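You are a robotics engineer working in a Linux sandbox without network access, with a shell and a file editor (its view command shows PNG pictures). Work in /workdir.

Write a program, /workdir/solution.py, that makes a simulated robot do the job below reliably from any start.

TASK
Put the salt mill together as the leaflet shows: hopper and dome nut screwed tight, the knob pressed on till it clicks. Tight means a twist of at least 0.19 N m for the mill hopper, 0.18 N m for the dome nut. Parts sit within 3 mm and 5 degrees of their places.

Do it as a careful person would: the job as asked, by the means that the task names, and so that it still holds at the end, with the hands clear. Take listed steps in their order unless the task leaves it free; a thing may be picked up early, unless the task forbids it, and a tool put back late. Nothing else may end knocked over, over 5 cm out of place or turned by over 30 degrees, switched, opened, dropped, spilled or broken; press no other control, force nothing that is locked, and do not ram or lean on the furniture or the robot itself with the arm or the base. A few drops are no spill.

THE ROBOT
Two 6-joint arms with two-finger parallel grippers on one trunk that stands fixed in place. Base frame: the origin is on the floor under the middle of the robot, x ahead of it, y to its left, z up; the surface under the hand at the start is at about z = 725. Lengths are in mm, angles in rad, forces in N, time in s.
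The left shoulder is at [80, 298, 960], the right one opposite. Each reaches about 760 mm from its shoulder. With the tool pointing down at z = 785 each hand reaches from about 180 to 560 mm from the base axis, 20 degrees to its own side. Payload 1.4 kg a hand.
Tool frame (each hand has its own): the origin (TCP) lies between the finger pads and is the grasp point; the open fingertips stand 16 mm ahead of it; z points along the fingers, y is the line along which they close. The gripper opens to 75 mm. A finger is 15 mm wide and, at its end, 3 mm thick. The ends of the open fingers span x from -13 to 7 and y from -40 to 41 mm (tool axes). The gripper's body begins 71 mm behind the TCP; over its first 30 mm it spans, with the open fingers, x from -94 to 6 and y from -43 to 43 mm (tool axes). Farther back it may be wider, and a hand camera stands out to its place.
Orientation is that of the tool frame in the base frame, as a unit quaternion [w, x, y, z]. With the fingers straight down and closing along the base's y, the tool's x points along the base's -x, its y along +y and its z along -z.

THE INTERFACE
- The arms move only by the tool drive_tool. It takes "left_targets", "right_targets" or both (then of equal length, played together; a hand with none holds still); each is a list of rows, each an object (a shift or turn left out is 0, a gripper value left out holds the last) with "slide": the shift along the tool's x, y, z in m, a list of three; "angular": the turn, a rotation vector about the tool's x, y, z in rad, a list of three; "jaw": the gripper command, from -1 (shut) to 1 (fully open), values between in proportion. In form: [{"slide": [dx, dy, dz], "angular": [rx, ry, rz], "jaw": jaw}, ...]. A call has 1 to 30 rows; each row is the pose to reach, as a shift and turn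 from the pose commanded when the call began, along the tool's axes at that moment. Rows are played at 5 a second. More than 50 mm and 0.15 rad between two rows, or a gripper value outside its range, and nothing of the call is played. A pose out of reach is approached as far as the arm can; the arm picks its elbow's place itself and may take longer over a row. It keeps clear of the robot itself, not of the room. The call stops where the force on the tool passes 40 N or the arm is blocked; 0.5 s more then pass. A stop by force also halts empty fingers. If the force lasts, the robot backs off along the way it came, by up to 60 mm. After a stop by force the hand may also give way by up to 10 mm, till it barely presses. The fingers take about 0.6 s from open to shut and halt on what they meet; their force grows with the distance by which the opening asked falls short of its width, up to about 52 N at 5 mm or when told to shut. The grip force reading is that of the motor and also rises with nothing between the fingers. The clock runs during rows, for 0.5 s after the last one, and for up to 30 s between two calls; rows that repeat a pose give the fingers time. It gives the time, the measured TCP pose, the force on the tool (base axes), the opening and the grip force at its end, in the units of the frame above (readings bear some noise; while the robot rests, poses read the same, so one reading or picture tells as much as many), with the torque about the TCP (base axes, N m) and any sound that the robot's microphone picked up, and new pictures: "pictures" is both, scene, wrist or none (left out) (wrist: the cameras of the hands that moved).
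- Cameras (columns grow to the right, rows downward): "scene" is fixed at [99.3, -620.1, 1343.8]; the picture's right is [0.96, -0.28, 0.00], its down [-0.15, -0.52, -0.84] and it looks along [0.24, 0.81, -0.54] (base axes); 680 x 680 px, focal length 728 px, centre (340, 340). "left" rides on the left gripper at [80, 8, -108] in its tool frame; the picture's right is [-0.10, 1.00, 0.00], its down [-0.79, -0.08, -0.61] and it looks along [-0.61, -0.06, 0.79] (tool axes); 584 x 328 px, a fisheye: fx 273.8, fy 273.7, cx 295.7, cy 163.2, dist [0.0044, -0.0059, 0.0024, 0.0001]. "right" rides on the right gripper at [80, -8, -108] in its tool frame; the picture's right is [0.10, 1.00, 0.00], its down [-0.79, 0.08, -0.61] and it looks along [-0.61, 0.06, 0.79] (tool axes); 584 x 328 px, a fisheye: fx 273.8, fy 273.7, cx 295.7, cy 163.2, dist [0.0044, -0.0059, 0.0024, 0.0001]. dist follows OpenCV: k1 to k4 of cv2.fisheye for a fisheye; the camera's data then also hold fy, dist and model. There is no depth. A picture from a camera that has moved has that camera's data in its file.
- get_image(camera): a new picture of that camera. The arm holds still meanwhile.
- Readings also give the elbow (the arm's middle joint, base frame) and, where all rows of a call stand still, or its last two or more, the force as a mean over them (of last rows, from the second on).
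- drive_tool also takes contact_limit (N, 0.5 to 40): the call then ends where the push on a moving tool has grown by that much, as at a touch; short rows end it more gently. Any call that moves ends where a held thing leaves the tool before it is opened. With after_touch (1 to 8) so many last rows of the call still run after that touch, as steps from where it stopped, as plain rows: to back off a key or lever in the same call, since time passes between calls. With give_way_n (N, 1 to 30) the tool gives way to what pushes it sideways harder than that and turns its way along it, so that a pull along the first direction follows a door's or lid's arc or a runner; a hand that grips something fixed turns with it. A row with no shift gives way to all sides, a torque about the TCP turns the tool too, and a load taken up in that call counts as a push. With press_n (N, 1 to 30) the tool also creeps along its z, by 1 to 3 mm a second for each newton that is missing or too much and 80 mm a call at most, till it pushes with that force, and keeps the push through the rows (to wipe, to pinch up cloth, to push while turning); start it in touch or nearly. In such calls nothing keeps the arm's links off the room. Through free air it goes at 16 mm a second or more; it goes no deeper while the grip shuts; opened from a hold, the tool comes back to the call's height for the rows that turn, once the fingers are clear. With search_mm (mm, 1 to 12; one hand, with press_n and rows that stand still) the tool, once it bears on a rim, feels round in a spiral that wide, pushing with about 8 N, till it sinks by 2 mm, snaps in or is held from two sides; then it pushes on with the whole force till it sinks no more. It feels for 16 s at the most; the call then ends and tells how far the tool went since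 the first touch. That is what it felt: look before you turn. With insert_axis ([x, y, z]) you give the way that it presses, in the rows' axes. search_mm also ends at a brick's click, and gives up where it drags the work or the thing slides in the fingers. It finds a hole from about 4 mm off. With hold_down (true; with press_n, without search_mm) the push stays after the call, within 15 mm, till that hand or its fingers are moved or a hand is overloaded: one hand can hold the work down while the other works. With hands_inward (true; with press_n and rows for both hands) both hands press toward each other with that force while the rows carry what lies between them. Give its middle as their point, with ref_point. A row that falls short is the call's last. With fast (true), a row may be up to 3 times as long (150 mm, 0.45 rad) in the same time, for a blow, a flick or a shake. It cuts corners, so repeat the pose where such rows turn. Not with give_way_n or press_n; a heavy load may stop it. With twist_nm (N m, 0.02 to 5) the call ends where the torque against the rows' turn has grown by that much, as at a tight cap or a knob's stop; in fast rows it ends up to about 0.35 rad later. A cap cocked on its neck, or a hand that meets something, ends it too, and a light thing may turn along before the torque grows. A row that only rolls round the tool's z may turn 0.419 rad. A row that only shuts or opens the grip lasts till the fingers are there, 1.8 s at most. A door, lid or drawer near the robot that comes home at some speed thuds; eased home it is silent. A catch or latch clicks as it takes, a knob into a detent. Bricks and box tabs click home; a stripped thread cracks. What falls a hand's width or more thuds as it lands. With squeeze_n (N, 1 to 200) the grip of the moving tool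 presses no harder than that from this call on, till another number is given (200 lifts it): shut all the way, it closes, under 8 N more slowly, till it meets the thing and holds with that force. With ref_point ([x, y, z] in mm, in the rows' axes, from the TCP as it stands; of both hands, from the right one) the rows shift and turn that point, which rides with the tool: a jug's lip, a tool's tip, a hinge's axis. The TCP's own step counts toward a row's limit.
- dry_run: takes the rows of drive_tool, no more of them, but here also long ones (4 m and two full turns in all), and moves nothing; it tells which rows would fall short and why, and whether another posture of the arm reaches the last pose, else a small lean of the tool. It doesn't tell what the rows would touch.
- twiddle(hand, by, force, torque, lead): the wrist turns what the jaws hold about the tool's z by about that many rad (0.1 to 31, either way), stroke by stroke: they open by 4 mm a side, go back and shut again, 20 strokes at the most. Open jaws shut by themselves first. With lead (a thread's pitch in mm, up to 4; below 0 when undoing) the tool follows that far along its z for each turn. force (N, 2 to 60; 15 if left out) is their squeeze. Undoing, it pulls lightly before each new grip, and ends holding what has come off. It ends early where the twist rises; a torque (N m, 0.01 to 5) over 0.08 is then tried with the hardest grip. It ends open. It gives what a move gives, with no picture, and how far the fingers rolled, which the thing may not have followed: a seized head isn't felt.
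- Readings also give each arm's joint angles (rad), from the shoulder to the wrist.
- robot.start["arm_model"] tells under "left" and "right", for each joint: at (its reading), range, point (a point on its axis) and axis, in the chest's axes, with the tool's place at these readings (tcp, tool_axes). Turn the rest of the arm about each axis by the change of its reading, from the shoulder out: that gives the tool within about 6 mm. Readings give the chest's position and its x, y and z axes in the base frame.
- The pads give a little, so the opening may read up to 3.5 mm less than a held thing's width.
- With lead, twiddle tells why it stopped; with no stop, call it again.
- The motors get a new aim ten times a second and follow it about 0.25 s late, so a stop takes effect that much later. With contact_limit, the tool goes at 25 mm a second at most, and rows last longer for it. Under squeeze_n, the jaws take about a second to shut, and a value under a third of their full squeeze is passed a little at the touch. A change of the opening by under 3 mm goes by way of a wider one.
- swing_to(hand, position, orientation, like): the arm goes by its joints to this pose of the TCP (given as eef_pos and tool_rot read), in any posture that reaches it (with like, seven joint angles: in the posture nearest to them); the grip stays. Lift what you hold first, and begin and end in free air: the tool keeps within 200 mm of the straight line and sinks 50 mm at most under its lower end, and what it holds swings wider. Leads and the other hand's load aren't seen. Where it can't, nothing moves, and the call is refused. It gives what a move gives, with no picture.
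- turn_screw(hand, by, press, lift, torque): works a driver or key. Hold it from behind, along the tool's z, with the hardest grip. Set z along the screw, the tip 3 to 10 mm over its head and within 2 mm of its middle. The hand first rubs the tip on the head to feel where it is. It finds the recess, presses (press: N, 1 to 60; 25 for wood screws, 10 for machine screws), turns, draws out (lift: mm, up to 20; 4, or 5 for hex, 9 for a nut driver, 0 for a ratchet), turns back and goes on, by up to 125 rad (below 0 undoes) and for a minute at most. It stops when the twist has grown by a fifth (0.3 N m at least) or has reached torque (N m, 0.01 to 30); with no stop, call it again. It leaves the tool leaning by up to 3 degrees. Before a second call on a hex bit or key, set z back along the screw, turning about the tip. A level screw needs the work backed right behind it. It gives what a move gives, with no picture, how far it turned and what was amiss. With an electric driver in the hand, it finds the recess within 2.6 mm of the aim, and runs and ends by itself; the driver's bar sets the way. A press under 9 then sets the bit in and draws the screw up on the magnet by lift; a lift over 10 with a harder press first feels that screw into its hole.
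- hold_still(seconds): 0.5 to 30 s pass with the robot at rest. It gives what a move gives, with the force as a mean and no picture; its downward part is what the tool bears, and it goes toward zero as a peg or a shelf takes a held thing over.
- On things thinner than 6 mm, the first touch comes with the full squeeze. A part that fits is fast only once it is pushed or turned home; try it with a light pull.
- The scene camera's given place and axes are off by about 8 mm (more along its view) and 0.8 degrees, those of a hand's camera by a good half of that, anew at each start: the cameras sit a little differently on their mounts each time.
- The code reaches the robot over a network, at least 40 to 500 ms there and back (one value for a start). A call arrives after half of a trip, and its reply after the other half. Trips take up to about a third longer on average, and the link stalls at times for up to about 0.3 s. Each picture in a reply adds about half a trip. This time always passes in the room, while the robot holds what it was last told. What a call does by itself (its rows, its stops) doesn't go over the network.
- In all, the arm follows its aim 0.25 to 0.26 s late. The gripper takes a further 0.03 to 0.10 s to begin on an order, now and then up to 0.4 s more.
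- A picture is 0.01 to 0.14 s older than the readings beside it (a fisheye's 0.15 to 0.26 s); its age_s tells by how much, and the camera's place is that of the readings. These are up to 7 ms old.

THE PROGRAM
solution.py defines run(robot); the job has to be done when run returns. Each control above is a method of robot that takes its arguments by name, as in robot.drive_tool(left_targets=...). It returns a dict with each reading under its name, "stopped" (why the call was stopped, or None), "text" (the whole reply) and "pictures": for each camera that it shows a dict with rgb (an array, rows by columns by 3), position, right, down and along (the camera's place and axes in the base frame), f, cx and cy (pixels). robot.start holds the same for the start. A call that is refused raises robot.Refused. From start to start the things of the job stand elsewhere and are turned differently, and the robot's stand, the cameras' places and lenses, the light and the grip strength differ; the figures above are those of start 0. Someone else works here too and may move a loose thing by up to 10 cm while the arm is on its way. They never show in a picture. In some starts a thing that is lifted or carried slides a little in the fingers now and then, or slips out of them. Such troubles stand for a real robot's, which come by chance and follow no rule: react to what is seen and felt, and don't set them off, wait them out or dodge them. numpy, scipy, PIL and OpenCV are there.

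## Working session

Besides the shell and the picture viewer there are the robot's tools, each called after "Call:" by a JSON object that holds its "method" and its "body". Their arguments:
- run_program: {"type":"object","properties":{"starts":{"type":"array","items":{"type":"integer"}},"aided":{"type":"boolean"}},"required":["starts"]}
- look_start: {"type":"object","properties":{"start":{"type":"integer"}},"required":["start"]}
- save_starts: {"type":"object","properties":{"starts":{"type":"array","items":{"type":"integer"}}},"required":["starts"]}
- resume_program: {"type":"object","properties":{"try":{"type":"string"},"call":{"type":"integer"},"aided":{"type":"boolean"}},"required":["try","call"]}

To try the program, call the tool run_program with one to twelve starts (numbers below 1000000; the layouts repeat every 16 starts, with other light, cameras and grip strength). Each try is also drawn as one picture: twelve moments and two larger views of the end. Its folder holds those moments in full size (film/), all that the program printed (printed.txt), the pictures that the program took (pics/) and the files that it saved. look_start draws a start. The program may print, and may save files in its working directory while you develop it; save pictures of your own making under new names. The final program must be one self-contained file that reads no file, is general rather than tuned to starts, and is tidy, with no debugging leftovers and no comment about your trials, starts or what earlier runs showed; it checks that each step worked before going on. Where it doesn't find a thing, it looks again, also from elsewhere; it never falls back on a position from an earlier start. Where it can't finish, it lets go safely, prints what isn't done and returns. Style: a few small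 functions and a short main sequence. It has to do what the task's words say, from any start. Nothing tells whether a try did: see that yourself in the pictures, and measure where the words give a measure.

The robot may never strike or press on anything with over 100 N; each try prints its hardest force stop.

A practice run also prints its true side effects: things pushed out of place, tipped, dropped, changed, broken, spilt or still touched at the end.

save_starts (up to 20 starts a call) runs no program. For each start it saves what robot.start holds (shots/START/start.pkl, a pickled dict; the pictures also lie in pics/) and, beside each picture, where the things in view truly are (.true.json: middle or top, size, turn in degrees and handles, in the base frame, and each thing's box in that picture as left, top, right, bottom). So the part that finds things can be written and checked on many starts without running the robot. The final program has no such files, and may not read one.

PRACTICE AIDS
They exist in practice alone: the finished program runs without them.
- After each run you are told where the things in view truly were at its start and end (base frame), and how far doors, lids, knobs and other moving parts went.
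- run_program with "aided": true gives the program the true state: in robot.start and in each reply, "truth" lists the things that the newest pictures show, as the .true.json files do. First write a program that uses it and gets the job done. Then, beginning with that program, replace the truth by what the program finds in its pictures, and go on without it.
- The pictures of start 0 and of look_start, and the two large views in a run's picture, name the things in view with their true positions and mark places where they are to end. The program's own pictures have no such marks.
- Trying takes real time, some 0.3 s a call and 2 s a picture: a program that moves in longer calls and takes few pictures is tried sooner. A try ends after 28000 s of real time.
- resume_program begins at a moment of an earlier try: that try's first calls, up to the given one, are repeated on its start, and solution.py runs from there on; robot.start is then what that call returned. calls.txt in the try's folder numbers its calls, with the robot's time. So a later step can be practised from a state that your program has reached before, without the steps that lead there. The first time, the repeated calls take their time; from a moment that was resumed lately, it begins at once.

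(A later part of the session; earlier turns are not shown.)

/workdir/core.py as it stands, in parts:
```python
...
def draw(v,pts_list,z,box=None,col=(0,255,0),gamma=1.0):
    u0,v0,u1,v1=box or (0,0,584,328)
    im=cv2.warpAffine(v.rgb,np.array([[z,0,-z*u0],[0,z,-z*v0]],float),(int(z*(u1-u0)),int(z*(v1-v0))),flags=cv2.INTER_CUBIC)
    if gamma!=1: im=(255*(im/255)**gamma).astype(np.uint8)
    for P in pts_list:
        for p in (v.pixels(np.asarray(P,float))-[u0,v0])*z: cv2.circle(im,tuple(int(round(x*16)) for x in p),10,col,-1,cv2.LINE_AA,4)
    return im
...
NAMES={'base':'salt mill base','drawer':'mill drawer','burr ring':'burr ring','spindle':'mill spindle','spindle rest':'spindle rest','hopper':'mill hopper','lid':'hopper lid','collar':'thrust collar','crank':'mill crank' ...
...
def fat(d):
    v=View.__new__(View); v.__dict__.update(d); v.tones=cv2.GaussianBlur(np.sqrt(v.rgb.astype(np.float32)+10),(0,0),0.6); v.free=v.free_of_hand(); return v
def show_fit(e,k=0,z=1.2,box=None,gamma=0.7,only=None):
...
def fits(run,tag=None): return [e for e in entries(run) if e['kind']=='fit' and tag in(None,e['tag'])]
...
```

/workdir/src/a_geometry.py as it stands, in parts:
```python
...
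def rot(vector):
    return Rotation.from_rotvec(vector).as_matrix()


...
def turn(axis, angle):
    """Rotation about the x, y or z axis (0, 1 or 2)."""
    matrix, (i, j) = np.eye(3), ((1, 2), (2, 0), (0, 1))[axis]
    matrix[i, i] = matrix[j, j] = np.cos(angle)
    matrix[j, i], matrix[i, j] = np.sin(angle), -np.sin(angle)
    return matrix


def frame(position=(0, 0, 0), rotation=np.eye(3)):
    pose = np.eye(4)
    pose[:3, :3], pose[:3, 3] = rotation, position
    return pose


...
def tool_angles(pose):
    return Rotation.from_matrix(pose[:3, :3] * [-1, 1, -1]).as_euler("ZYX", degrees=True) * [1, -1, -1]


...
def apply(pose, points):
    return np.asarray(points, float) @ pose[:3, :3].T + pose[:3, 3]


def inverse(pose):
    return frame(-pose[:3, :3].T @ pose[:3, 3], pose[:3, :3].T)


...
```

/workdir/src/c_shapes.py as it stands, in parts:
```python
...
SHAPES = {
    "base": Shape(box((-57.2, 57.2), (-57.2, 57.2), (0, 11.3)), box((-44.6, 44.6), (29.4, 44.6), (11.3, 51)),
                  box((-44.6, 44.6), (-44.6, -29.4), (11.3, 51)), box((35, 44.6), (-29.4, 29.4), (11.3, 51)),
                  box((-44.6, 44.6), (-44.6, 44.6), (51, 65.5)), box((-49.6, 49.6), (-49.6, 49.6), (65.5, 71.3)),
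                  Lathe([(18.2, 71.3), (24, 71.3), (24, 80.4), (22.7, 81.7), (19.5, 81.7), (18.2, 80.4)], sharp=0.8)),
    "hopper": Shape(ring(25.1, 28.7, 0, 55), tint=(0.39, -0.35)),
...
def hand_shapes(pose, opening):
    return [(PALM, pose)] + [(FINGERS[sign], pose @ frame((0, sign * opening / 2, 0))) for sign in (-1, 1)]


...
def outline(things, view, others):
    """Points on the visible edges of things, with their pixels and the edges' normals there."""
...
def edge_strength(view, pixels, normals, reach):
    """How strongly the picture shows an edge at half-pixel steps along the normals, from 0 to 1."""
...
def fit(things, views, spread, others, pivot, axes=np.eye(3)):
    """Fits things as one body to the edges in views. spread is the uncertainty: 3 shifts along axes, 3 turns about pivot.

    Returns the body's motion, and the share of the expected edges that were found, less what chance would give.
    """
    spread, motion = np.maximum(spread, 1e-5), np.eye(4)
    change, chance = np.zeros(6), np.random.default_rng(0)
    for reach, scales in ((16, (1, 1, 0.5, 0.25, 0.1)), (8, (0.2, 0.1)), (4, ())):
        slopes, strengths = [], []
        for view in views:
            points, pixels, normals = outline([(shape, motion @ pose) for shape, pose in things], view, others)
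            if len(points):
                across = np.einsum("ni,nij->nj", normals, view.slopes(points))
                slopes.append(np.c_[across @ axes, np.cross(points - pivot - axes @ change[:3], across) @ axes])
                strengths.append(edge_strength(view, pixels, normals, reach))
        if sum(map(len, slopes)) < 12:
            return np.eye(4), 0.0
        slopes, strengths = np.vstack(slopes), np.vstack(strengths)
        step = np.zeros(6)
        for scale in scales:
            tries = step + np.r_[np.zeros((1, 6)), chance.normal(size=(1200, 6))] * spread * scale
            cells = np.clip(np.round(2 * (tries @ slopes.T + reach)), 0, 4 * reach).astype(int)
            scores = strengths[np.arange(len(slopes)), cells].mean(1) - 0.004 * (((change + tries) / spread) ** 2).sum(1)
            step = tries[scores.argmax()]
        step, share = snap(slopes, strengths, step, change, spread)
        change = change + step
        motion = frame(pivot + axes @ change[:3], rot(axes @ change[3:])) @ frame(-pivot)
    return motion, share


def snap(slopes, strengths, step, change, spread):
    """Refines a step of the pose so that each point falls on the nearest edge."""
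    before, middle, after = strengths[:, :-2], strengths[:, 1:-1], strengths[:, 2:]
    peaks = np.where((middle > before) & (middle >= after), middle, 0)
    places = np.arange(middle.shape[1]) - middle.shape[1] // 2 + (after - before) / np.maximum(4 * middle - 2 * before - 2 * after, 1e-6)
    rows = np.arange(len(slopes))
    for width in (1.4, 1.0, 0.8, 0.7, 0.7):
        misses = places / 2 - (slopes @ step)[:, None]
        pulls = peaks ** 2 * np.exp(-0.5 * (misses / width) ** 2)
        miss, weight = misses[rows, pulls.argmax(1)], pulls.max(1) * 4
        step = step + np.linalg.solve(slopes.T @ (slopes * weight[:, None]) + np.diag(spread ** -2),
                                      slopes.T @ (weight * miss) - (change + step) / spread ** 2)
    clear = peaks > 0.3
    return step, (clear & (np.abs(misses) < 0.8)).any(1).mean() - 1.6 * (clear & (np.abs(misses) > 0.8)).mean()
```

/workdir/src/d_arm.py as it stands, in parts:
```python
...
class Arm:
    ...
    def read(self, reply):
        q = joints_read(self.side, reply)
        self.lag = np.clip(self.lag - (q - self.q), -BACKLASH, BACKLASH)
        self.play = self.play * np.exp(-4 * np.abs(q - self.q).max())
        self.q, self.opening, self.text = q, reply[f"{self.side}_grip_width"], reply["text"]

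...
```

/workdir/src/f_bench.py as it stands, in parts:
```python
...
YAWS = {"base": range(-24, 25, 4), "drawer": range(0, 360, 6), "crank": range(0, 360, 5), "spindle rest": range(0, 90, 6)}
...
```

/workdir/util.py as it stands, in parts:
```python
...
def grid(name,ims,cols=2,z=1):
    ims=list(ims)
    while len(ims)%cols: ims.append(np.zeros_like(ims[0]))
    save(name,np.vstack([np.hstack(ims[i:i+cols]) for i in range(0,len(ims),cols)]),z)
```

```bash
cd /workdir && cat dev/rec.py dev/x2.py dev/x5.py core.py util.py; ls runs; ls start0 start0/pics
```

```text
import pickle, time, os, sys, traceback, glob, json
np.set_printoptions(precision=1, suppress=True, linewidth=200)
NAMES={'base':'salt mill base','drawer':'mill drawer','burr ring':'burr ring','spindle':'mill spindle','spindle rest':'spindle rest','hopper':'mill hopper','lid':'hopper lid','collar':'thrust collar','crank':'mill crank','dome nut':'dome nut','knob':'crank knob'}
KNOWN={'stopped','text','time_s','chest position','chest axes','truth','pictures','taken'}|{s+'_'+k for s in SIGN for k in ('eef_pos','tool_rot','force','torque','grip_width','grasp_force','joint angles','elbow','mean force')}
class Rec:
    def __init__(s, robot):
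        s.robot=robot; s.start=robot.start; s.Refused=robot.Refused; s.n=0; s.t=0; s.truth={}; s.log=open('log.pkl','wb'); s.last=robot.start; s.t0=time.time(); s.state={}
        s.see(robot.start)
    def see(s,r):
        s.t=r.get("time_s",s.t); s.last=r; s.texts=(s.__dict__.get("texts",[])+[r.get("text","")])[-5:]
        for t in r.get('truth') or []: s.truth[t['name']]=t
    def __getattr__(s,name):
        f=getattr(s.robot,name)
        def call(**kw):
            r=f(**kw); s.see(r); s.n+=1
            s.put(dict(kind='call',n=s.n,name=name,kw=kw,reply={k:v for k,v in r.items() if k!='pictures'}))
            if r.get('stopped'): say('   STOPPED',r['stopped'])
            for k in r:
                if k not in KNOWN and 'joints allow' not in k and not k.startswith('stopped'): say('   EXTRA',k,str(r[k])[:200])
            return r
        return call
    def put(s,x): pickle.dump(x,s.log); s.log.flush()
def key_of(r): return [round(r['time_s'],1)]+[round(x,1) for side in SIGN for x in r[side+'_eef_pos']]
def slim(v): return {k:x for k,x in v.__dict__.items() if k not in ('tones','words','spots','free')}
def say(*a):
    with open('trace.txt','a') as f: print('[%d %.0fs]'%(REC.n,REC.t),*a,file=f)
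    if a[0] in('CHECKPOINT',) or a[0].startswith('END'): print('[%d %.0fs]'%(REC.n,REC.t),*a)
def tr(name):
    t=REC.truth.get(NAMES[name]); return 'true(%s y%s t%s z%s)'%(t['centre'][:2],t['yaw'],t['tilt'],t['foot_top_z'][0]) if t else ''
def note(self,tag,names,*rest):
    if tag in('measure','grip','drawer'):
        views,motion,q=rest
        arm=self.arms[views[0].side]
        poses={n:(views[0].hand@arm.grip if tag=='grip' else self.poses[n]) for n in names}
        p=poses[names[0]]; new=p if tag=='drawer' else motion@p
        REC.put(dict(kind='fit',n=REC.n,tag=tag,names=names,views=[slim(v) for v in views],poses=poses,motion=motion if tag!='drawer' else np.eye(4),q=q,all=dict(self.poses),truth=dict(REC.truth)))
        say('  ',tag,names[0],len(names),'q%.2f'%q,'d',apply(motion,p[:3,3])-p[:3,3],'r',np.degrees(rotvec(motion[:3,:3])),'at',new[:3,3],'%.0f'%np.degrees(heading(new)),'sup',[v.support for v in views],tr(names[0]))
    else: say('  ',tag,names,*[np.round(x,3 if np.abs(x).max()<0.7 else 1).tolist() for x in rest],*[tr(n) for n in names])
Bench.note=note
def checkpoint(b,label,step=None):
    REC.hold_still(seconds=0.5)
    d={k:v for k,v in b.__dict__.items() if k not in('arms','sight','room')}
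    d=dict(bench=d,sight=b.sight.__dict__,arms={s:{k:v for k,v in a.__dict__.items() if k!='robot'} for s,a in b.arms.items()},n=REC.n,truth=REC.truth,step=step)
    pickle.dump(d,open('ck_%d.pkl'%REC.n,'wb')); json.dump(key_of(REC.last),open('ck_%d.key'%REC.n,'w'))
    say('CHECKPOINT',label,'call',REC.n,'real %.0f cpu %.0f'%(time.time()-REC.t0,time.process_time()))
def restore(robot):
    if robot.start['time_s']<1: return Assembly(robot),0
    key=np.array(key_of(robot.start))
    dist,f=min((np.abs(np.array(json.load(open(f)))-key).max(),f) for f in glob.glob('/workdir/runs/*/ck_*.key'))
    d=pickle.load(open(f[:-3]+'pkl','rb')); REC.n=d['n']; REC.truth=d['truth']; say('restored',f,dist)
    b=Assembly.__new__(Assembly); b.__dict__.update(d['bench']); b.sight=Sight.__new__(Sight); b.sight.__dict__.update(d['sight']); b.arms={}
    b.room=[(TRUNK,np.eye(4)),(SURROUNDINGS,frame((*b.origin,TABLE)))]
    for s,x in d['arms'].items():
        a=b.arms[s]=Arm.__new__(Arm); a.sag=np.zeros(6); a.friction=FRICTION; a.__dict__.update(x); a.robot=robot
    return b,d['step']
def run(robot):
    global REC
    REC=Rec(robot)
    try: main(REC)
    except Exception: say('   ',traceback.format_exc()); print(traceback.format_exc()[-300:])
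    say('END real %.0f cpu %.0f'%(time.time()-REC.t0,time.process_time()))
def main(robot):
    b,k=restore(robot)
    steps=[('survey',),('insert_drawer',),('shut_drawer',),('draw_near',),('stack','burr ring'),('stack','spindle'),('stack','hopper')]
    for i in range(k,len(steps)):
        if i and set(SHAPES)-set(b.poses): b.search()
        for attempt in range(3):
            try: getattr(b,steps[i][0])(*steps[i][1:]); break
            except Trouble as e:
                say('   TROUBLE',e)
                if 'moved' not in str(e): raise
        if i==0:
            for n,p in b.poses.items(): say(n,p[:3,3],'%.0f'%np.degrees(heading(p)),tr(n))
        checkpoint(b,steps[i],i+1)
def main(robot):
    b,k=restore(robot)
    b.poses['spindle']=moved(b.poses['base'],62*UP); b.poses['burr ring']=moved(b.poses['base'],72*UP)
    b.stack('lid'); checkpoint(b,'lid',9)
    b.stack('collar'); checkpoint(b,'collar',10)
    arm,hand,eyes=b.offer('crank',[-90,-60,-120],(-35,35))
    b.pass_ledge(arm,hand,183,eyes)
    checkpoint(b,'crank on tip',10)
from util import *
import time,sys,glob
exec(''.join(open(f).read() for f in sorted(glob.glob('/workdir/src/[a-y]_*.py'))))
np.set_printoptions(precision=2,suppress=True,linewidth=200)
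def draw(v,pts_list,z,box=None,col=(0,255,0),gamma=1.0):
    u0,v0,u1,v1=box or (0,0,584,328)
    im=cv2.warpAffine(v.rgb,np.array([[z,0,-z*u0],[0,z,-z*v0]],float),(int(z*(u1-u0)),int(z*(v1-v0))),flags=cv2.INTER_CUBIC)
    if gamma!=1: im=(255*(im/255)**gamma).astype(np.uint8)
    for P in pts_list:
        for p in (v.pixels(np.asarray(P,float))-[u0,v0])*z: cv2.circle(im,tuple(int(round(x*16)) for x in p),10,col,-1,cv2.LINE_AA,4)
    return im
def side_view(v,c,w,z0,z1,s=5,gamma=0.8):
    "rectify onto the vertical plane through c that faces the camera; grid in mm"
    d=unit(np.r_[c[:2]-v.pose[:2,3],0]); r=np.cross(d,UP)
    a,b=np.meshgrid(np.arange(-w*s,w*s)/s,z1-np.arange((z1-z0)*s)/s)
    P=np.r_[c[:2],0]+a[...,None]*r+b[...,None]*UP; uv=v.pixels(P).astype(np.float32)
    return (255*(cv2.remap(v.rgb,uv[...,0],uv[...,1],cv2.INTER_CUBIC)/255)**gamma).astype(np.uint8)
def top_view(v,c,w,s=5,yaw=0,gamma=0.8):
    a,b=np.meshgrid(np.arange(-w*s,w*s)/s,np.arange(-w*s,w*s)/s)
    P=apply(upright(c,yaw),np.stack([-b,-a,0*a],-1)); uv=v.pixels(P).astype(np.float32)
    return (255*(cv2.remap(v.rgb,uv[...,0],uv[...,1],cv2.INTER_CUBIC)/255)**gamma).astype(np.uint8)
def plane_view(v,o,ea,eb,a0,a1,b0,b1,s,gamma=0.8,tick=10,lines=False):
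    a,b=np.meshgrid(a0+np.arange(int((a1-a0)*s))/s,b1-np.arange(int((b1-b0)*s))/s)
    uv=v.pixels(np.asarray(o,float)+a[...,None]*np.asarray(ea)+b[...,None]*np.asarray(eb)).astype(np.float32)
    im=(255*(cv2.remap(v.rgb,uv[...,0],uv[...,1],cv2.INTER_CUBIC)/255)**gamma).astype(np.uint8)
    A=range(int(np.ceil(a0/tick))*tick,int(a1)+1,tick); B=range(int(np.ceil(b0/tick))*tick,int(b1)+1,tick)
    for x in A:
        for y in B: cv2.circle(im,(int(round((x-a0)*s)),int(round((b1-y)*s))),1,(0,255,0),-1)
        if x%(2*tick)==0: cv2.putText(im,str(x),(int((x-a0)*s)-8,12),0,0.38,(0,0,255))
    for y in B:
        if y%(2*tick)==0: cv2.putText(im,str(y),(2,int((b1-y)*s)+4),0,0.38,(0,0,255))
    return im
NAMES={'base':'salt mill base','drawer':'mill drawer','burr ring':'burr ring','spindle':'mill spindle','spindle rest':'spindle rest','hopper':'mill hopper','lid':'hopper lid','collar':'thrust collar','crank':'mill crank','dome nut':'dome nut','knob':'crank knob'}
def true_poses(T):
    out={}
    for n,k in NAMES.items():
        if k not in T: continue
        t=T[k]; yaw=np.radians(t['yaw']+(90 if n in('base','drawer') else 0))
        out[n]=upright([*t['centre'][:2],t['foot_top_z'][0]],yaw)@frame({'drawer':(12.5,0,0),'crank':(-32.5,0,0)}.get(n,(0,0,0)))
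    return out
def crop(v,shape,pose,others=(),n=200,gamma=0.8):
    P,px,_=outline([(shape,pose)],v,list(others))
    if not len(P): return np.zeros((n,n,3),np.uint8)
    c=(px.max(0)+px.min(0))/2; r=(px.max(0)-px.min(0)).max()/2*1.2+4
    return cv2.resize(draw(v,[P],n/2/r,(c[0]-r,c[1]-r,c[0]+r,c[1]+r),gamma=gamma),(n,n))
def log(run): return pickle.load(open(f'/workdir/runs/{run}/log.pkl','rb'))
def all_truth(D,upto=None):
    T={}
    for r in [D['start']]+[c[2] for c in D['calls'][:upto]]:
        for t in r.get('truth') or []: T[t['name']]=t
    return T
def views_of(D,tags):
    return [View(n['side'],D['calls'][n['call']-1][2]['pictures'][n['side']],n['opening'],n.get('lag',-np.sign(n['aim']-n['q'])*BACKLASH),np.eye(4)) for n in D['notes'] if n['tag'] in tags]
def entries(run):
    out=[]; f=open(f'/workdir/runs/{run}/log.pkl','rb')
    while True:
        try: out.append(pickle.load(f))
        except EOFError: return out
def fat(d):
    v=View.__new__(View); v.__dict__.update(d); v.tones=cv2.GaussianBlur(np.sqrt(v.rgb.astype(np.float32)+10),(0,0),0.6); v.free=v.free_of_hand(); return v
def show_fit(e,k=0,z=1.2,box=None,gamma=0.7,only=None):
    v=fat(e['views'][k]); th=[(SHAPES[n],e['motion']@p) for n,p in e['poses'].items()]
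    oth=[(SHAPES[n],p) for n,p in e['all'].items() if n not in e['poses']]
    P,px,_=outline(th,v,oth)
    if box=='auto' and len(P):
        c=(px.max(0)+px.min(0))/2; r=(px.max(0)-px.min(0)).max()/2*1.25+6; z0=z; z=z0/2/r
        return cv2.resize(draw(v,[P],z,(c[0]-r,c[1]-r,c[0]+r,c[1]+r),gamma=gamma),(z0,z0))
    if box=='auto': return np.zeros((z,z,3),np.uint8)
    return draw(v,[P],z,box,gamma=gamma)
def fits(run,tag=None): return [e for e in entries(run) if e['kind']=='fit' and tag in(None,e['tag'])]
def pics_of(run):
    "views rebuilt from a run's pictures"
    E=[e for e in entries(run) if e['kind']=='call']; out=[]; op={'left':75,'right':75}
    files=[f for f in sorted(glob.glob(f'/workdir/runs/{run}/pics/*.json')) if 'true' not in f and '/000_' not in f]
    for e in E:
        for s in op: op[s]=e['reply'].get(s+'_grip_width',op[s])
        if e['name']=='get_image':
            f=files[len(out)]; p=json.load(open(f)); p=p.get('camera',p) if isinstance(p.get('camera'),dict) else p; p['rgb']=np.ascontiguousarray(cv2.imread(f[:-4]+'png')[...,::-1])
            out.append((e['n'],e['kw']['camera'],p,op[e['kw']['camera']]))
    return out
def fake_arm(side):
    a=Arm.__new__(Arm); a.side=side; a.stand=np.eye(4); a.errors=USUAL_ERRORS; a.play=np.zeros(6); a.lag=np.zeros(6); a.held=None; a.sag=np.zeros(6); a.friction=FRICTION; a.opening=75; a.q=joints_for(side,mirrored(side,300,350,1020,0,10,0)); return a
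def fake_bench():
    b=Assembly.__new__(Assembly); b.arms={s:fake_arm(s) for s in SIGN}; b.poses={}; b.room=[(TRUNK,np.eye(4))]; b.built=['base']; b.note=lambda *a:None; return b
def survey_of(run):
    views=[View(s,p,op,np.zeros(6),np.eye(4)) for n,s,p,op in pics_of(run)[:22]]
    b=fake_bench(); b.find_base(views); b.origin=b.poses['base'][:2,3]
    return b,views
def load_ck(run,n):
    d=pickle.load(open(f'/workdir/runs/{run}/ck_{n}.pkl','rb')); b=fake_bench(); b.__dict__.update(d['bench']); b.sight=Sight.__new__(Sight); b.sight.__dict__.update(d['sight'])
    b.room=[(TRUNK,np.eye(4)),(SURROUNDINGS,frame((*b.origin,TABLE)))]
    for s,x in d['arms'].items(): b.arms[s].__dict__.update(x)
    return b
def qof(r,side): return joints_read(side,r)
def joint_log(run,aim0=None):
    "per call: n, side, aims (rows), q before, q after"
    aim=dict(aim0 or {}); q={}; out=[]
    for e in entries(run):
        if e['kind']!='call' or 'left_eef_pos' not in e['reply']: continue
        r=e['reply']; new={s:qof(r,s) for s in SIGN}
        if e['name']=='swing_to':
            s=e['kw']['hand']; aim[s]=joints_for(s,frame(e['kw']['position'],Rotation.from_quat(np.roll(e['kw']['orientation'],-1)).as_matrix()))
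        for s in SIGN:
            if e['name']=='drive_tool' and s+'_targets' in e['kw'] and s in aim:
                P=chain(s,aim[s])[6]; A=[joints_for(s,P@frame(np.array(w['slide'])*1000,rot(w['angular']))) for w in e['kw'][s+'_targets']]
                out.append(dict(n=e['n'],side=s,aim0=aim[s],aims=np.array(A),q0=q.get(s),q=new[s],t=r['time_s'],e=e)); aim[s]=A[-1]
        q=new
    return out
def edge_score(shape,sets,reach=2):
    "mean edge strength at the outline, slightly smoothed along the normal"
    tot=n=0
    for pose,views,others in sets:
        for v in views:
            P,px,nr=outline([(shape,pose)],v,others)
            if len(P):
                s=edge_strength(v,px,nr,reach); m=s.shape[1]//2
                tot+=(s[:,m]*0.5+(s[:,m-1]+s[:,m+1])*0.25-0.5*(s[:,0]+s[:,-1])).sum(); n+=len(P)
    return tot/max(n,1)
def tune(make,par,sets,spread,rounds=2,steps=(-2,-1.3,-.8,-.4,0,.4,.8,1.3,2),only=None):
    for r in range(rounds):
        sh=make(**par); qs=[]
        for s in sets:
            m,q=fit([(sh,s[0])],s[1],spread,s[2],s[0][:3,3]); s[0]=m@s[0]; qs.append(q)
        print('round',r,'q',np.round(qs,2),'z',np.round([s[0][2,3] for s in sets],1))
        for k in only or par:
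            sc=np.array([edge_score(make(**{**par,k:par[k]+d}),sets) for d in steps]); i=sc.argmax(); d=steps[i]
            if 0<i<len(steps)-1:
                c=np.polyfit(steps[i-1:i+2],sc[i-1:i+2],2); d=-c[1]/2/c[0]
            par[k]=round(par[k]+d,2); print(' %s=%.1f(%.0f)'%(k,par[k],1e3*(sc.max()-np.median(sc))),end='')
        print(); steps=tuple(x*0.6 for x in steps)
    return par
import pickle, json, numpy as np, cv2
def load(s): return pickle.load(open(f'/workdir/shots/{s}/start.pkl','rb'))
def truth(s):
    out={}
    for c in ('scene','left','right'):
        for t in json.load(open(f'/workdir/shots/{s}/pics/000_{c}.true.json'))['things']:
            out.setdefault(t['name'],t)
    return out
def save(name,rgb,z=1):
    if z!=1: rgb=cv2.resize(rgb,None,fx=z,fy=z,interpolation=cv2.INTER_CUBIC)
    cv2.imwrite(f'/workdir/v/{name}.png',rgb[...,::-1])
def camR(p): return np.array([p['right'],p['down'],p['along']],float).T
def proj(p,X,R=None,t=None):
    R=camR(p) if R is None else R; t=np.array(p['position']) if t is None else t
    c=(np.asarray(X,float)-t)@R
    if p.get('model')=='fisheye':
        r=np.hypot(c[...,0],c[...,1]); th=np.arctan2(r,c[...,2]); k=p['dist']
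        d=th*(1+k[0]*th**2+k[1]*th**4+k[2]*th**6+k[3]*th**8)/np.maximum(r,1e-9)
        return np.stack([p['f']*c[...,0]*d+p['cx'],p['fy']*c[...,1]*d+p['cy']],-1)
    return np.stack([p['f']*c[...,0]/c[...,2]+p['cx'],p['f']*c[...,1]/c[...,2]+p['cy']],-1)
def ray(p,uv,R=None):
    R=camR(p) if R is None else R
    uv=np.asarray(uv,float)
    x=(uv[...,0]-p['cx'])/p['f']; y=(uv[...,1]-p['cy'])/p.get('fy',p['f'])
    if p.get('model')=='fisheye':
        d=np.hypot(x,y); th=d.copy(); k=p['dist']
        for _ in range(5): th=d/(1+k[0]*th**2+k[1]*th**4+k[2]*th**6+k[3]*th**8)
        s=np.sin(th)/np.maximum(d,1e-9); c=np.stack([x*s,y*s,np.cos(th)],-1)
    else:
        c=np.stack([x,y,np.ones_like(x)],-1); c/=np.linalg.norm(c,axis=-1,keepdims=True)
    return c@R.T
def hit(p,uv,z):
    d=ray(p,uv); o=np.array(p['position']); return o+d*((z-o[2])/d[...,2:3])
def plot(name,panels,cols=3,w=450,h=330):
    ims=[]
    for title,series in panels:
        im=np.full((h,w,3),255,np.uint8)
        xs=np.concatenate([s[0] for s in series]); ys=np.concatenate([s[1] for s in series])
        x0,x1,y0,y1=xs.min(),xs.max()+1e-9,ys.min(),ys.max()+1e-9
        for k,s in enumerate(series):
            P=np.stack([15+(np.array(s[0])-x0)/(x1-x0)*(w-30),h-15-(np.array(s[1])-y0)/(y1-y0)*(h-45)],1).astype(np.int32)
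            col=[(200,0,0),(0,0,220),(0,150,0),(200,130,0),(150,0,150),(0,150,150)][k%6]
            if len(s)<3: cv2.polylines(im,[P],False,col,1)
            for p in P: cv2.circle(im,tuple(int(v) for v in p),2,col,-1)
        cv2.putText(im,f'{title} x[{x0:.3g},{x1:.3g}] y[{y0:.3g},{y1:.3g}]',(5,15),0,0.45,(0,0,0))
        cv2.rectangle(im,(0,0),(w-1,h-1),(150,150,150)); ims.append(im)
    while len(ims)%cols: ims.append(np.full((h,w,3),255,np.uint8))
    save(name,np.vstack([np.hstack(ims[i:i+cols]) for i in range(0,len(ims),cols)]))
def grid(name,ims,cols=2,z=1):
    ims=list(ims)
    while len(ims)%cols: ims.append(np.zeros_like(ims[0]))
    save(name,np.vstack([np.hstack(ims[i:i+cols]) for i in range(0,len(ims),cols)]),z)
002_start10
003_start0
004_start0
004_start3
005_start0
005_start3
006_start0
007_start0
008_start0
009_start0
009_start6
009_start9
010_start0
010_start1
010_start2
010_start3
011_start3
012_start3
013_start3
014_start3
015_start3
015_start5
016_start3
016_start5
017_start3
start0:
pics

start0/pics:
000_left.json
000_left.png
000_right.json
000_right.png
000_scene.json
000_scene.png
```

View /workdir/start0/pics/000_scene.png

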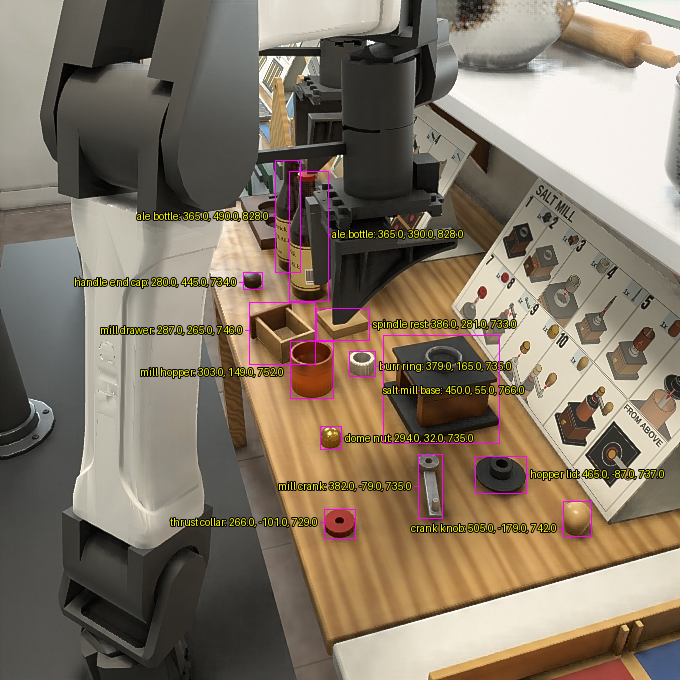

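```bash
cd /workdir && ls runs/017_start3 runs/017_start3/film; ls runs/017_start3/pics | tail -20; cat runs/017_start3/trace.txt | tr -s ' ' | cut -c1-190 | tail -60
```

```text
runs/017_start3:
calls.txt
ck_478.key
ck_478.pkl
ck_580.key
ck_580.pkl
ck_626.key
ck_626.pkl
film
film.png
log.pkl
pics
printed.txt
solution.py
trace.txt

runs/017_start3/film:
00_846s.png
01_891s.png
02_891s.png
03_939s.png
04_989s.png
05_1042s.png
06_1042s.png
07_1098s.png
08_1158s.png
09_1224s.png
10_1224s.png
11_1277s.png
638_left.json
638_left.png
642_right.json
642_right.png
646_right.json
646_right.png
653_right.json
653_right.png
657_left.json
657_left.png
663_left.json
663_left.png
669_left.json
669_left.png
670_right.json
670_right.png
677_left.json
677_left.png
678_right.json
678_right.png
[481 1035s] measure collar 1 q0.86 d [ 3.4 1.1 -2. ] r [-0. 0. -0.] at [ 528.9 -211.2 722.3] -0 sup [30] true([537.0, -201.0] y-24.0 t0 z725.0)
[491 1049s] grip collar 1 q0.85 d [2.1 1. 0.7] r [-0.3 -0.4 -0. ] at [ 532.4 -210.4 723.4] -0 sup [7] true([541.0, -199.0] y-24.0 t1 z725.0)
[497 1067s] measure base 6 q0.49 d [ 0.4 -0.4 0.1] r [ 0. 0. -0.6] at [466.6 12.6 725.4] 2 sup [139, 43] true([473.0, 23.0] y-86.0 t0 z725.0)
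[497 1067s] measure spindle 1 q0.45 d [ 0.2 -0.1 0.1] r [-0.1 0.1 0. ] at [466.8 12.5 787.5] 2 sup [139, 43] true([474.0, 23.0] y-103.0 t0 z787.0)
[497 1067s] grip collar 1 q0.57 d [-0.8 -0.6 0.4] r [-0.5 -0. 0. ] at [470.3 12.5 910.4] 17 sup [139, 43] true([477.0, 23.0] y-7.0 t0 z911.0)
[511 1084s] measure base 6 q0.50 d [-0.1 0.1 0.2] r [-0. 0. 0.] at [466.5 12.7 725.6] 2 sup [139, 37] true([473.0, 23.0] y-86.0 t0 z725.0)
[511 1084s] measure spindle 1 q0.48 d [ 0.2 -0.1 0.3] r [-0. 0.1 0. ] at [466.7 12.6 787.9] 2 sup [139, 37] true([474.0, 23.0] y-103.0 t0 z787.0)
[511 1084s] grip collar 1 q0.49 d [-0.4 -0.3 0.2] r [-0.1 0.2 0. ] at [466.6 12.8 910.2] 17 sup [139, 37] true([474.0, 22.0] y-7.0 t1 z910.0)
[512 1088s] over ['collar'] 183 [0.0, 0.0, 0.0] [-0.0, 0.0, 2.3] true([474.0, 22.0] y-7.0 t1 z911.0)
[513 1089s] dipped ['collar', 'spindle'] [-1.3, -1.4, -16.2] true([473.0, 21.0] y-7.0 t2 z893.0) true([473.0, 22.0] y-103.0 t1 z787.0)
[515 1089s] measure base 6 q0.42 d [-0.1 -0.2 -0. ] r [0. 0. 0.5] at [466.4 12.6 725.6] 2 sup [126, 39] true([473.0, 23.0] y-86.0 t0 z725.0)
[515 1089s] measure spindle 1 q0.41 d [ 0.2 -0.3 0.4] r [ 0.1 -0.1 -0. ] at [466.6 12.3 787.9] 2 sup [126, 39] true([473.0, 22.0] y-103.0 t1 z787.0)
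[515 1089s] grip collar 1 q0.50 d [-0.4 -0.1 0.1] r [ 0.1 0.5 -0. ] at [465.5 11.6 893. ] 17 sup [126, 39] true([473.0, 21.0] y-7.0 t2 z893.0)
[529 1107s] measure base 6 q0.44 d [ 0.2 -0.1 -0.1] r [-0. 0. -0.] at [466.5 12.5 725.5] 2 sup [131, 35] true([473.0, 23.0] y-86.0 t0 z725.0)
[529 1107s] measure spindle 1 q0.50 d [ 0.1 -0.1 0. ] r [-0.4 0.2 -0. ] at [466.6 12.4 787.6] 2 sup [131, 35] true([474.0, 23.0] y-101.0 t0 z787.0)
[529 1107s] grip collar 1 q0.49 d [-2. -1.3 1. ] r [ 0.3 0.9 -0. ] at [464.8 10.6 899.8] 17 sup [131, 35] true([474.0, 22.0] y-7.0 t1 z899.0)
[535 1118s] over ['collar'] 171 [0.0, 0.0, 0.0] [0.4, 0.1, 3.3] true([476.0, 25.0] y-7.0 t1 z899.0)
[536 1119s] dipped ['collar', 'spindle'] [0.6, 0.2, -1.0] true([477.0, 25.0] y-7.0 t1 z896.0) true([474.0, 23.0] y-101.0 t1 z787.0)
[537 1120s] dipped ['collar', 'spindle'] [1.0, 0.5, -1.0] true([477.0, 25.0] y-7.0 t1 z896.0) true([474.0, 24.0] y-101.0 t1 z787.0)
[539 1123s] over ['collar'] 171 [0.5, -0.8, 0.0] [0.9, -0.5, 3.0] true([477.0, 24.0] y-7.0 t1 z898.0)
[540 1125s] dipped ['collar', 'spindle'] [2.3, 0.4, -0.9] true([478.0, 25.0] y-7.0 t1 z896.0) true([475.0, 24.0] y-101.0 t2 z787.0)
[541 1126s] dipped ['collar', 'spindle'] [2.4, 0.5, -1.0] true([478.0, 25.0] y-7.0 t1 z896.0) true([475.0, 24.0] y-101.0 t2 z787.0)
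[546 1132s] over ['collar'] 171 [-0.5, 0.8, 0.0] [-0.1, 1.2, 2.9] true([476.0, 25.0] y-8.0 t1 z898.0)
[547 1134s] dipped ['collar', 'spindle'] [-0.3, 1.1, -0.9] true([476.0, 25.0] y-8.0 t1 z896.0) true([474.0, 23.0] y-101.0 t1 z787.0)
[548 1135s] dipped ['collar', 'spindle'] [-0.1, 1.2, -1.0] true([476.0, 25.0] y-8.0 t1 z896.0) true([474.0, 24.0] y-101.0 t1 z787.0)
[553 1139s] measure base 6 q0.43 d [ 0.2 0.9 -0.8] r [-0. -0. -0.4] at [466.7 13.4 724.8] 2 sup [136, 37] true([473.0, 23.0] y-86.0 t0 z725.0)
[553 1139s] measure spindle 1 q0.47 d [-0. -0.3 1. ] r [-0.1 0.2 -0. ] at [466.7 13.1 787.8] 2 sup [136, 37] true([474.0, 23.0] y-101.0 t0 z787.0)
[553 1139s] grip collar 1 q0.53 d [-0.4 -0.3 0.1] r [-0.5 0.2 0. ] at [466.1 12.7 899.7] 17 sup [136, 37] true([476.0, 24.0] y-7.0 t1 z899.0)
[558 1148s] over ['collar'] 171 [-0.5, -0.9, 0.0] [-0.0, -0.9, 2.1] true([476.0, 24.0] y-7.0 t3 z896.0)
[559 1150s] dipped ['collar', 'spindle'] [1.0, -0.3, -0.1] true([477.0, 25.0] y-7.0 t3 z895.0) true([475.0, 24.0] y-101.0 t1 z787.0)
[560 1151s] dipped ['collar', 'spindle'] [1.6, 0.2, -0.2] true([478.0, 25.0] y-7.0 t3 z895.0) true([475.0, 24.0] y-101.0 t2 z787.0)
[562 1154s] over ['collar'] 171 [0.5, 0.9, 0.0] [0.7, 0.8, 3.0] true([477.0, 26.0] y-7.0 t3 z898.0)
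[563 1155s] dipped ['collar', 'spindle'] [0.663, 0.583, 0.045] true([477.0, 26.0] y-7.0 t3 z895.0) true([474.0, 24.0] y-102.0 t1 z787.0)
[564 1156s] dipped ['collar', 'spindle'] [0.8, 0.6, -0.1] true([477.0, 26.0] y-7.0 t3 z895.0) true([474.0, 24.0] y-102.0 t1 z787.0)
[571 1165s] over ['collar'] 171 [-1.0, -0.0, 0.0] [-0.7, 0.6, 4.3] true([476.0, 26.0] y-7.0 t3 z898.0)
[572 1167s] dipped ['collar', 'spindle'] [-1.7, -0.5, -8.1] true([475.0, 25.0] y-6.0 t2 z887.0) true([474.0, 24.0] y-101.0 t1 z787.0)
[573 1169s] lowered ['collar'] 2.3 [0.362, 0.108] true([475.0, 25.0] y-7.0 t2 z875.0)
[574 1170s] lowered ['collar'] 2.0 [0.8, 0.5] true([476.0, 25.0] y-7.0 t2 z875.0)
[579 1175s] measure base 6 q0.47 d [-0.1 0.6 -0.3] r [-0. -0. 0.4] at [466.6 14.1 724.5] 2 sup [148, 35] true([473.0, 23.0] y-86.0 t0 z725.0)
[579 1175s] measure collar 1 q0.50 d [-0.9 -0.8 1.9] r [-0.5 0.3 -0. ] at [466. 13. 874.5] 19 sup [148, 35] true([473.0, 23.0] y-7.0 t0 z875.0)
[579 1175s] height ['collar'] 149.9 true([473.0, 23.0] y-7.0 t0 z875.0)
[580 1178s] CHECKPOINT collar call 580 real 665 cpu 35
[583 1193s] measure crank 1 q0.68 d [-0.4 0.6 0.9] r [ 0. 0. -2.9] at [ 381.6 -228.5 725.3] 16 sup [17] true([426.0, -209.0] y19.0 t0 z725.0)
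[587 1198s] grip crank 1 q0.55 d [0.8 2. 1.5] r [-0.2 -0.1 2.5] at [ 382.8 -226.8 726.5] 19 sup [9] true([425.0, -201.0] y28.0 t0 z725.0)
[594 1212s] measure crank 1 q0.63 d [ 0.1 -0.8 0.6] r [0. 0. 7.2] at [ 407.8 -173.4 725.6] -53 sup [26] true([440.0, -190.0] y-50.0 t0 z725.0)
[597 1224s] measure crank 1 q0.55 d [-2.1 1.6 1.7] r [-0. -0. 0.8] at [ 405.7 -171.8 727.2] -52 sup [46] true([440.0, -190.0] y-50.0 t0 z725.0)
[603 1232s] grip crank 1 q0.49 d [1.5 0.6 0.4] r [-0.2 -0.1 -3.1] at [ 405.9 -172.3 726.8] -55 sup [37] true([435.0, -194.0] y-60.0 t0 z725.0)
[610 1252s] measure base 7 q0.59 d [ 0.4 -0.7 0.1] r [-0. -0. 0.5] at [467.1 13.3 724.6] 3 sup [164, 33] true([473.0, 23.0] y-86.0 t0 z725.0)
[610 1252s] measure spindle 1 q0.52 d [-0.1 -0. -0.3] r [ 0.1 -0. -0. ] at [467. 13.3 786.3] 3 sup [164, 33] true([474.0, 23.0] y-101.0 t0 z787.0)
[610 1252s] grip crank 1 q0.50 d [ 3.2 -2.8 -2.6] r [ 0.5 -0. 2.6] at [472.6 14. 912.7] -55 sup [164, 33] true([492.0, -5.0] y-63.0 t2 z911.0)
[618 1263s] measure base 7 q0.56 d [-0.2 -0. 0.3] r [0. 0. 0.] at [466.9 13.3 724.9] 3 sup [162, 33] true([473.0, 23.0] y-86.0 t0 z725.0)
[618 1263s] measure spindle 1 q0.52 d [ 0.1 -0.1 -0.3] r [ 0.2 -0.1 0. ] at [467. 13.2 786.6] 3 sup [162, 33] true([474.0, 23.0] y-101.0 t0 z787.0)
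[618 1263s] grip crank 1 q0.42 d [ 0.3 -0.4 -0.2] r [ 0.3 0. -2.7] at [467.9 12.9 910.9] -61 sup [162, 33] true([485.0, -6.0] y-67.0 t1 z910.0)
[619 1268s] over ['crank'] 183 [0.0, 0.0, 0.0] [0.7, -0.4, 3.5] true([487.0, -5.0] y-64.0 t2 z910.0)
[620 1269s] dipped ['crank', 'spindle'] [0.9, -0.5, 0.7] true([487.0, -5.0] y-64.0 t2 z907.0) true([474.0, 23.0] y-101.0 t0 z787.0)
[621 1270s] dipped ['crank', 'spindle'] [1.0, -0.6, 0.8] true([487.0, -5.0] y-64.0 t2 z907.0) true([474.0, 23.0] y-101.0 t0 z787.0)
[624 1274s] over ['crank'] 183 [0.5, -0.8, 0.0] [1.0, -1.2, 2.3] true([488.0, -5.0] y-63.0 t2 z909.0)
[625 1276s] dipped ['crank', 'spindle'] [0.3, -0.7, -7.8] true([487.0, -5.0] y-63.0 t3 z897.0) true([473.0, 24.0] y-101.0 t1 z787.0)
[626 1277s] CHECKPOINT crank on tip call 626 real 862 cpu 46
[626 1277s] END real 862 cpu 46
```

```bash
cd /workdir && cat > t.py <<'E'
from core import *
F=fits('017_start3')
sel=[e for e in F if e['n'] in (529,618) and e['tag']=='grip']
ims=[]
for e in sel:
    for k in (0,1): ims.append(show_fit(e,k,1.3,gamma=0.8))
grid('a',ims,2)
E
python3 t.py
```

```text
(no output)
```

View /workdir/v/a.png

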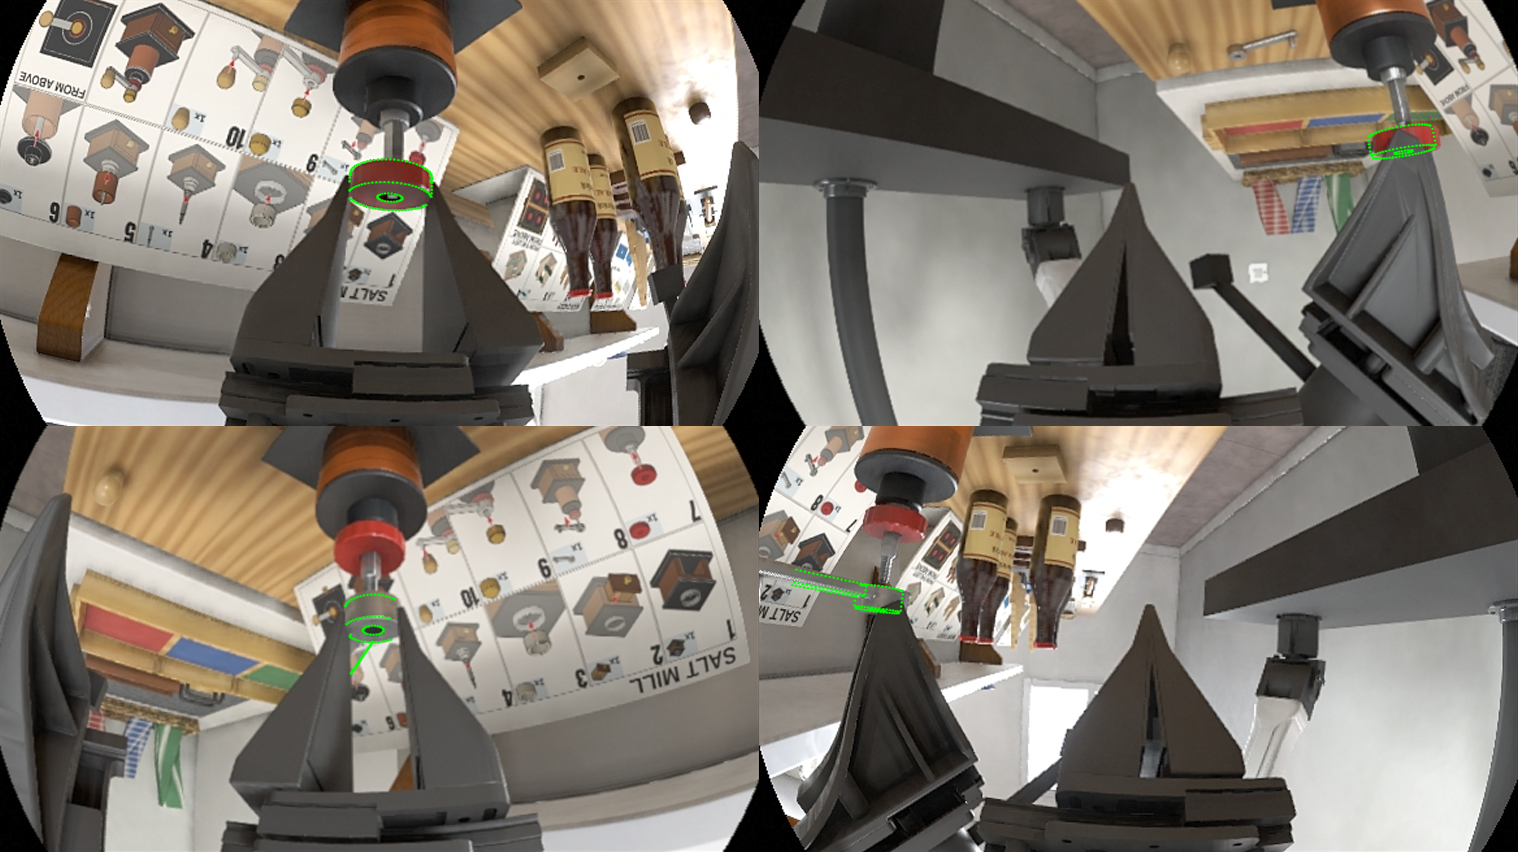

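```bash
cd /workdir && python3 - <<'E'
import re
p='src/c_shapes.py'; s=open(p).read()
old=s[s.index("    spread, motion = np.maximum(spread, 1e-5), np.eye(4)"):s.index("def snap(")]
new='''    swell = 0.4 / max(shape.half[:2].min() for shape, _ in things)
    spread, motion = np.r_[np.maximum(spread, 1e-5), min(swell, 0.025)], np.eye(4)
    change, step, chance = np.zeros(7), np.zeros(7), np.random.default_rng(0)
    for reach, scales in ((16, (1, 1, 0.5, 0.25, 0.1)), (8, (0.2, 0.1)), (4, ())):
        slopes, strengths = [], []
        for view in views:
            points, pixels, normals = outline([(shape, motion @ pose) for shape, pose in things], view, others)
            if len(points):
                across, spokes = np.einsum("ni,nij->nj", normals, view.slopes(points)), points - pivot - axes @ change[:3]
                slopes.append(np.c_[across @ axes, np.cross(spokes, across) @ axes, (spokes * across)[:, :2].sum(1)])
                strengths.append(edge_strength(view, pixels, normals, reach))
        if sum(map(len, slopes)) < 12:
            return np.eye(4), 0.0
        slopes, strengths = np.vstack(slopes), np.vstack(strengths)
        for scale in scales:
            tries = step + np.r_[np.zeros((1, 7)), chance.normal(size=(1200, 7))] * spread * scale
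            cells = np.clip(np.round(2 * (tries @ slopes.T + reach)), 0, 4 * reach).astype(int)
            scores = strengths[np.arange(len(slopes)), cells].mean(1) - 0.004 * (((change + tries) / spread) ** 2).sum(1)
            step = tries[scores.argmax()]
        step, share = snap(slopes, strengths, step, change, spread)
        change[:6], step[:6] = change[:6] + step[:6], 0
        motion = frame(pivot + axes @ change[:3], rot(axes @ change[3:6])) @ frame(-pivot)
    fit.swell = step[6]
    return motion, share


'''
s=s.replace(old,new)
open(p,'w').write(s)
E
cat > t.py <<'E'
from core import *
F=fits('017_start3')
for e in F:
    if e['tag']!='grip' : continue
    views=[fat(v) for v in e['views']]; n=e['names'][0]; hand=views[0].hand
    oth=[(SHAPES[k],p) for k,p in e['all'].items()]
    p=e['poses'][n]; out=[]
    for occ in (0,1):
        o=oth+(hand_shapes(hand,views[0].opening+2) if occ else [])
        m,q=fit([(SHAPES[n],p)],views,np.r_[1.5,0.8,1.5,0.008,0.03,0.03*(n in YAWS)],o,apply(hand,(0,0,10)),turn(2,np.radians(tool_angles(hand)[0])))
        out+=['|',(inverse(hand)@m@p)[:3,3],'q%.2f sw%.3f'%(q,fit.swell)]
    t=e['truth'][NAMES[n]]
    print(e['n'],n,len(views),'old',(inverse(hand)@e['motion']@p)[:3,3],*out)
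E
python3 t.py
```

```text
396 lid 1 old [ 3.21  0.63 27.92] | [ 2.92  0.55 28.94] q0.76 sw0.012 | [ 2.92  0.55 28.94] q0.76 sw0.012
402 lid 2 old [ 3.94  0.79 27.67] | [ 4.02  0.82 26.45] q0.55 sw-0.013 | [ 4.01  0.82 26.4 ] q0.60 sw-0.013
415 lid 2 old [ 3.55  0.55 26.98] | [ 4.05  1.09 26.67] q0.57 sw-0.023 | [ 4.04  1.09 26.62] q0.62 sw-0.023
427 lid 2 old [ 3.66  0.6  26.71] | [ 4.02  0.78 26.4 ] q0.58 sw-0.013 | [ 4.03  0.78 26.38] q0.64 sw-0.013
436 lid 2 old [ 3.72  0.61 26.35] | [ 4.01  0.72 26.17] q0.61 sw-0.012 | [ 4.01  0.71 26.17] q0.66 sw-0.012
441 lid 2 old [ 4.02  0.69 26.32] | [ 4.19  0.79 26.13] q0.62 sw-0.012 | [ 4.2  0.8 26.1] q0.67 sw-0.012
455 lid 2 old [ 4.14  0.76 26.31] | [ 4.2   0.84 26.24] q0.57 sw-0.013 | [ 4.21  0.84 26.2 ] q0.62 sw-0.013
460 lid 2 old [ 4.34  0.8  26.28] | [ 4.19  0.8  26.35] q0.59 sw-0.010 | [ 4.2   0.81 26.33] q0.62 sw-0.010
463 lid 2 old [ 4.07  0.75 26.62] | [ 4.13  0.82 26.5 ] q0.58 sw-0.009 | [ 4.15  0.82 26.46] q0.63 sw-0.009
491 collar 1 old [ 5.13  0.41 17.77] | [ 5.73  0.35 16.89] q0.86 sw-0.020 | [ 5.73  0.35 16.89] q0.86 sw-0.020
497 collar 2 old [ 5.75  0.36 16.85] | [ 7.73  0.15 13.88] q0.60 sw-0.036 | [ 7.73  0.15 13.88] q0.71 sw-0.036
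511 collar 2 old [ 6.03  0.31 16.38] | [ 7.94  0.12 13.61] q0.60 sw-0.039 | [ 7.94  0.13 13.61] q0.71 sw-0.039
515 collar 2 old [ 6.3   0.42 16.1 ] | [ 7.56  0.27 14.28] q0.59 sw-0.042 | [ 7.55  0.27 14.28] q0.66 sw-0.042
529 collar 2 old [ 7.69  0.36 13.92] | [ 7.43  0.39 14.43] q0.53 sw-0.033 | [ 7.48  0.37 14.37] q0.61 sw-0.034
553 collar 2 old [ 8.    0.33 13.54] | [ 8.02  0.26 13.6 ] q0.56 sw-0.024 | [ 7.93  0.26 13.77] q0.64 sw-0.030
587 crank 1 old [-0.62  0.45 16.62] | [-0.35  0.42 16.17] q0.60 sw-0.016 | [-0.35  0.42 16.17] q0.60 sw-0.016
603 crank 1 old [ 1.56  1.31 19.29] | [ 1.02  1.17 19.77] q0.54 sw-0.024 | [ 1.02  1.17 19.77] q0.54 sw-0.024
610 crank 2 old [-0.98  0.85 23.53] | [-0.96  0.74 23.56] q0.49 sw0.022 | [-1.16  0.68 23.74] q0.52 sw0.018
618 crank 2 old [-1.3   0.74 23.87] | [-0.32  0.68 23.59] q0.43 sw0.092 | [-0.29  0.7  23.55] q0.46 sw0.092
```

```bash
cd /workdir && cat > t.py <<'E'
from core import *
F=fits('017_start3')
ims=[]
for e in F:
    if e['tag']!='grip' or e['n'] not in (511,529): continue
    n=e['names'][0]
    for k in (0,1):
        v=fat(e['views'][k]); th=[(SHAPES[n],e['motion']@e['poses'][n])]+[(SHAPES[a],e['all'][a]) for a in ('spindle','lid','hopper')]
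        P,px,_=outline(th,v,[])
        c=v.pixels(e['all']['spindle'][:3,3]+[0,0,100]); b=(c[0]-50,c[1]-60,c[0]+50,c[1]+60)
        ims+=[draw(v,[],3.8,b,gamma=0.8),draw(v,[P],3.8,b,gamma=0.8)]
grid('a',ims,4)
E
python3 t.py
```

```text
Traceback (most recent call last):
  File "/workdir/t.py", line 12, in <module>
    grid('a',ims,4)
    ~~~~^^^^^^^^^^^
  File "/workdir/util.py", line 52, in grid
    save(name,np.vstack([np.hstack(ims[i:i+cols]) for i in range(0,len(ims),cols)]),z)
                         ~~~~~~~~~^^^^^^^^^^^^^^^
ValueError: all the input array dimensions except for the concatenation axis must match exactly, but along dimension 0, the array at index 0 has size 456 and the array at index 2 has size 455
```

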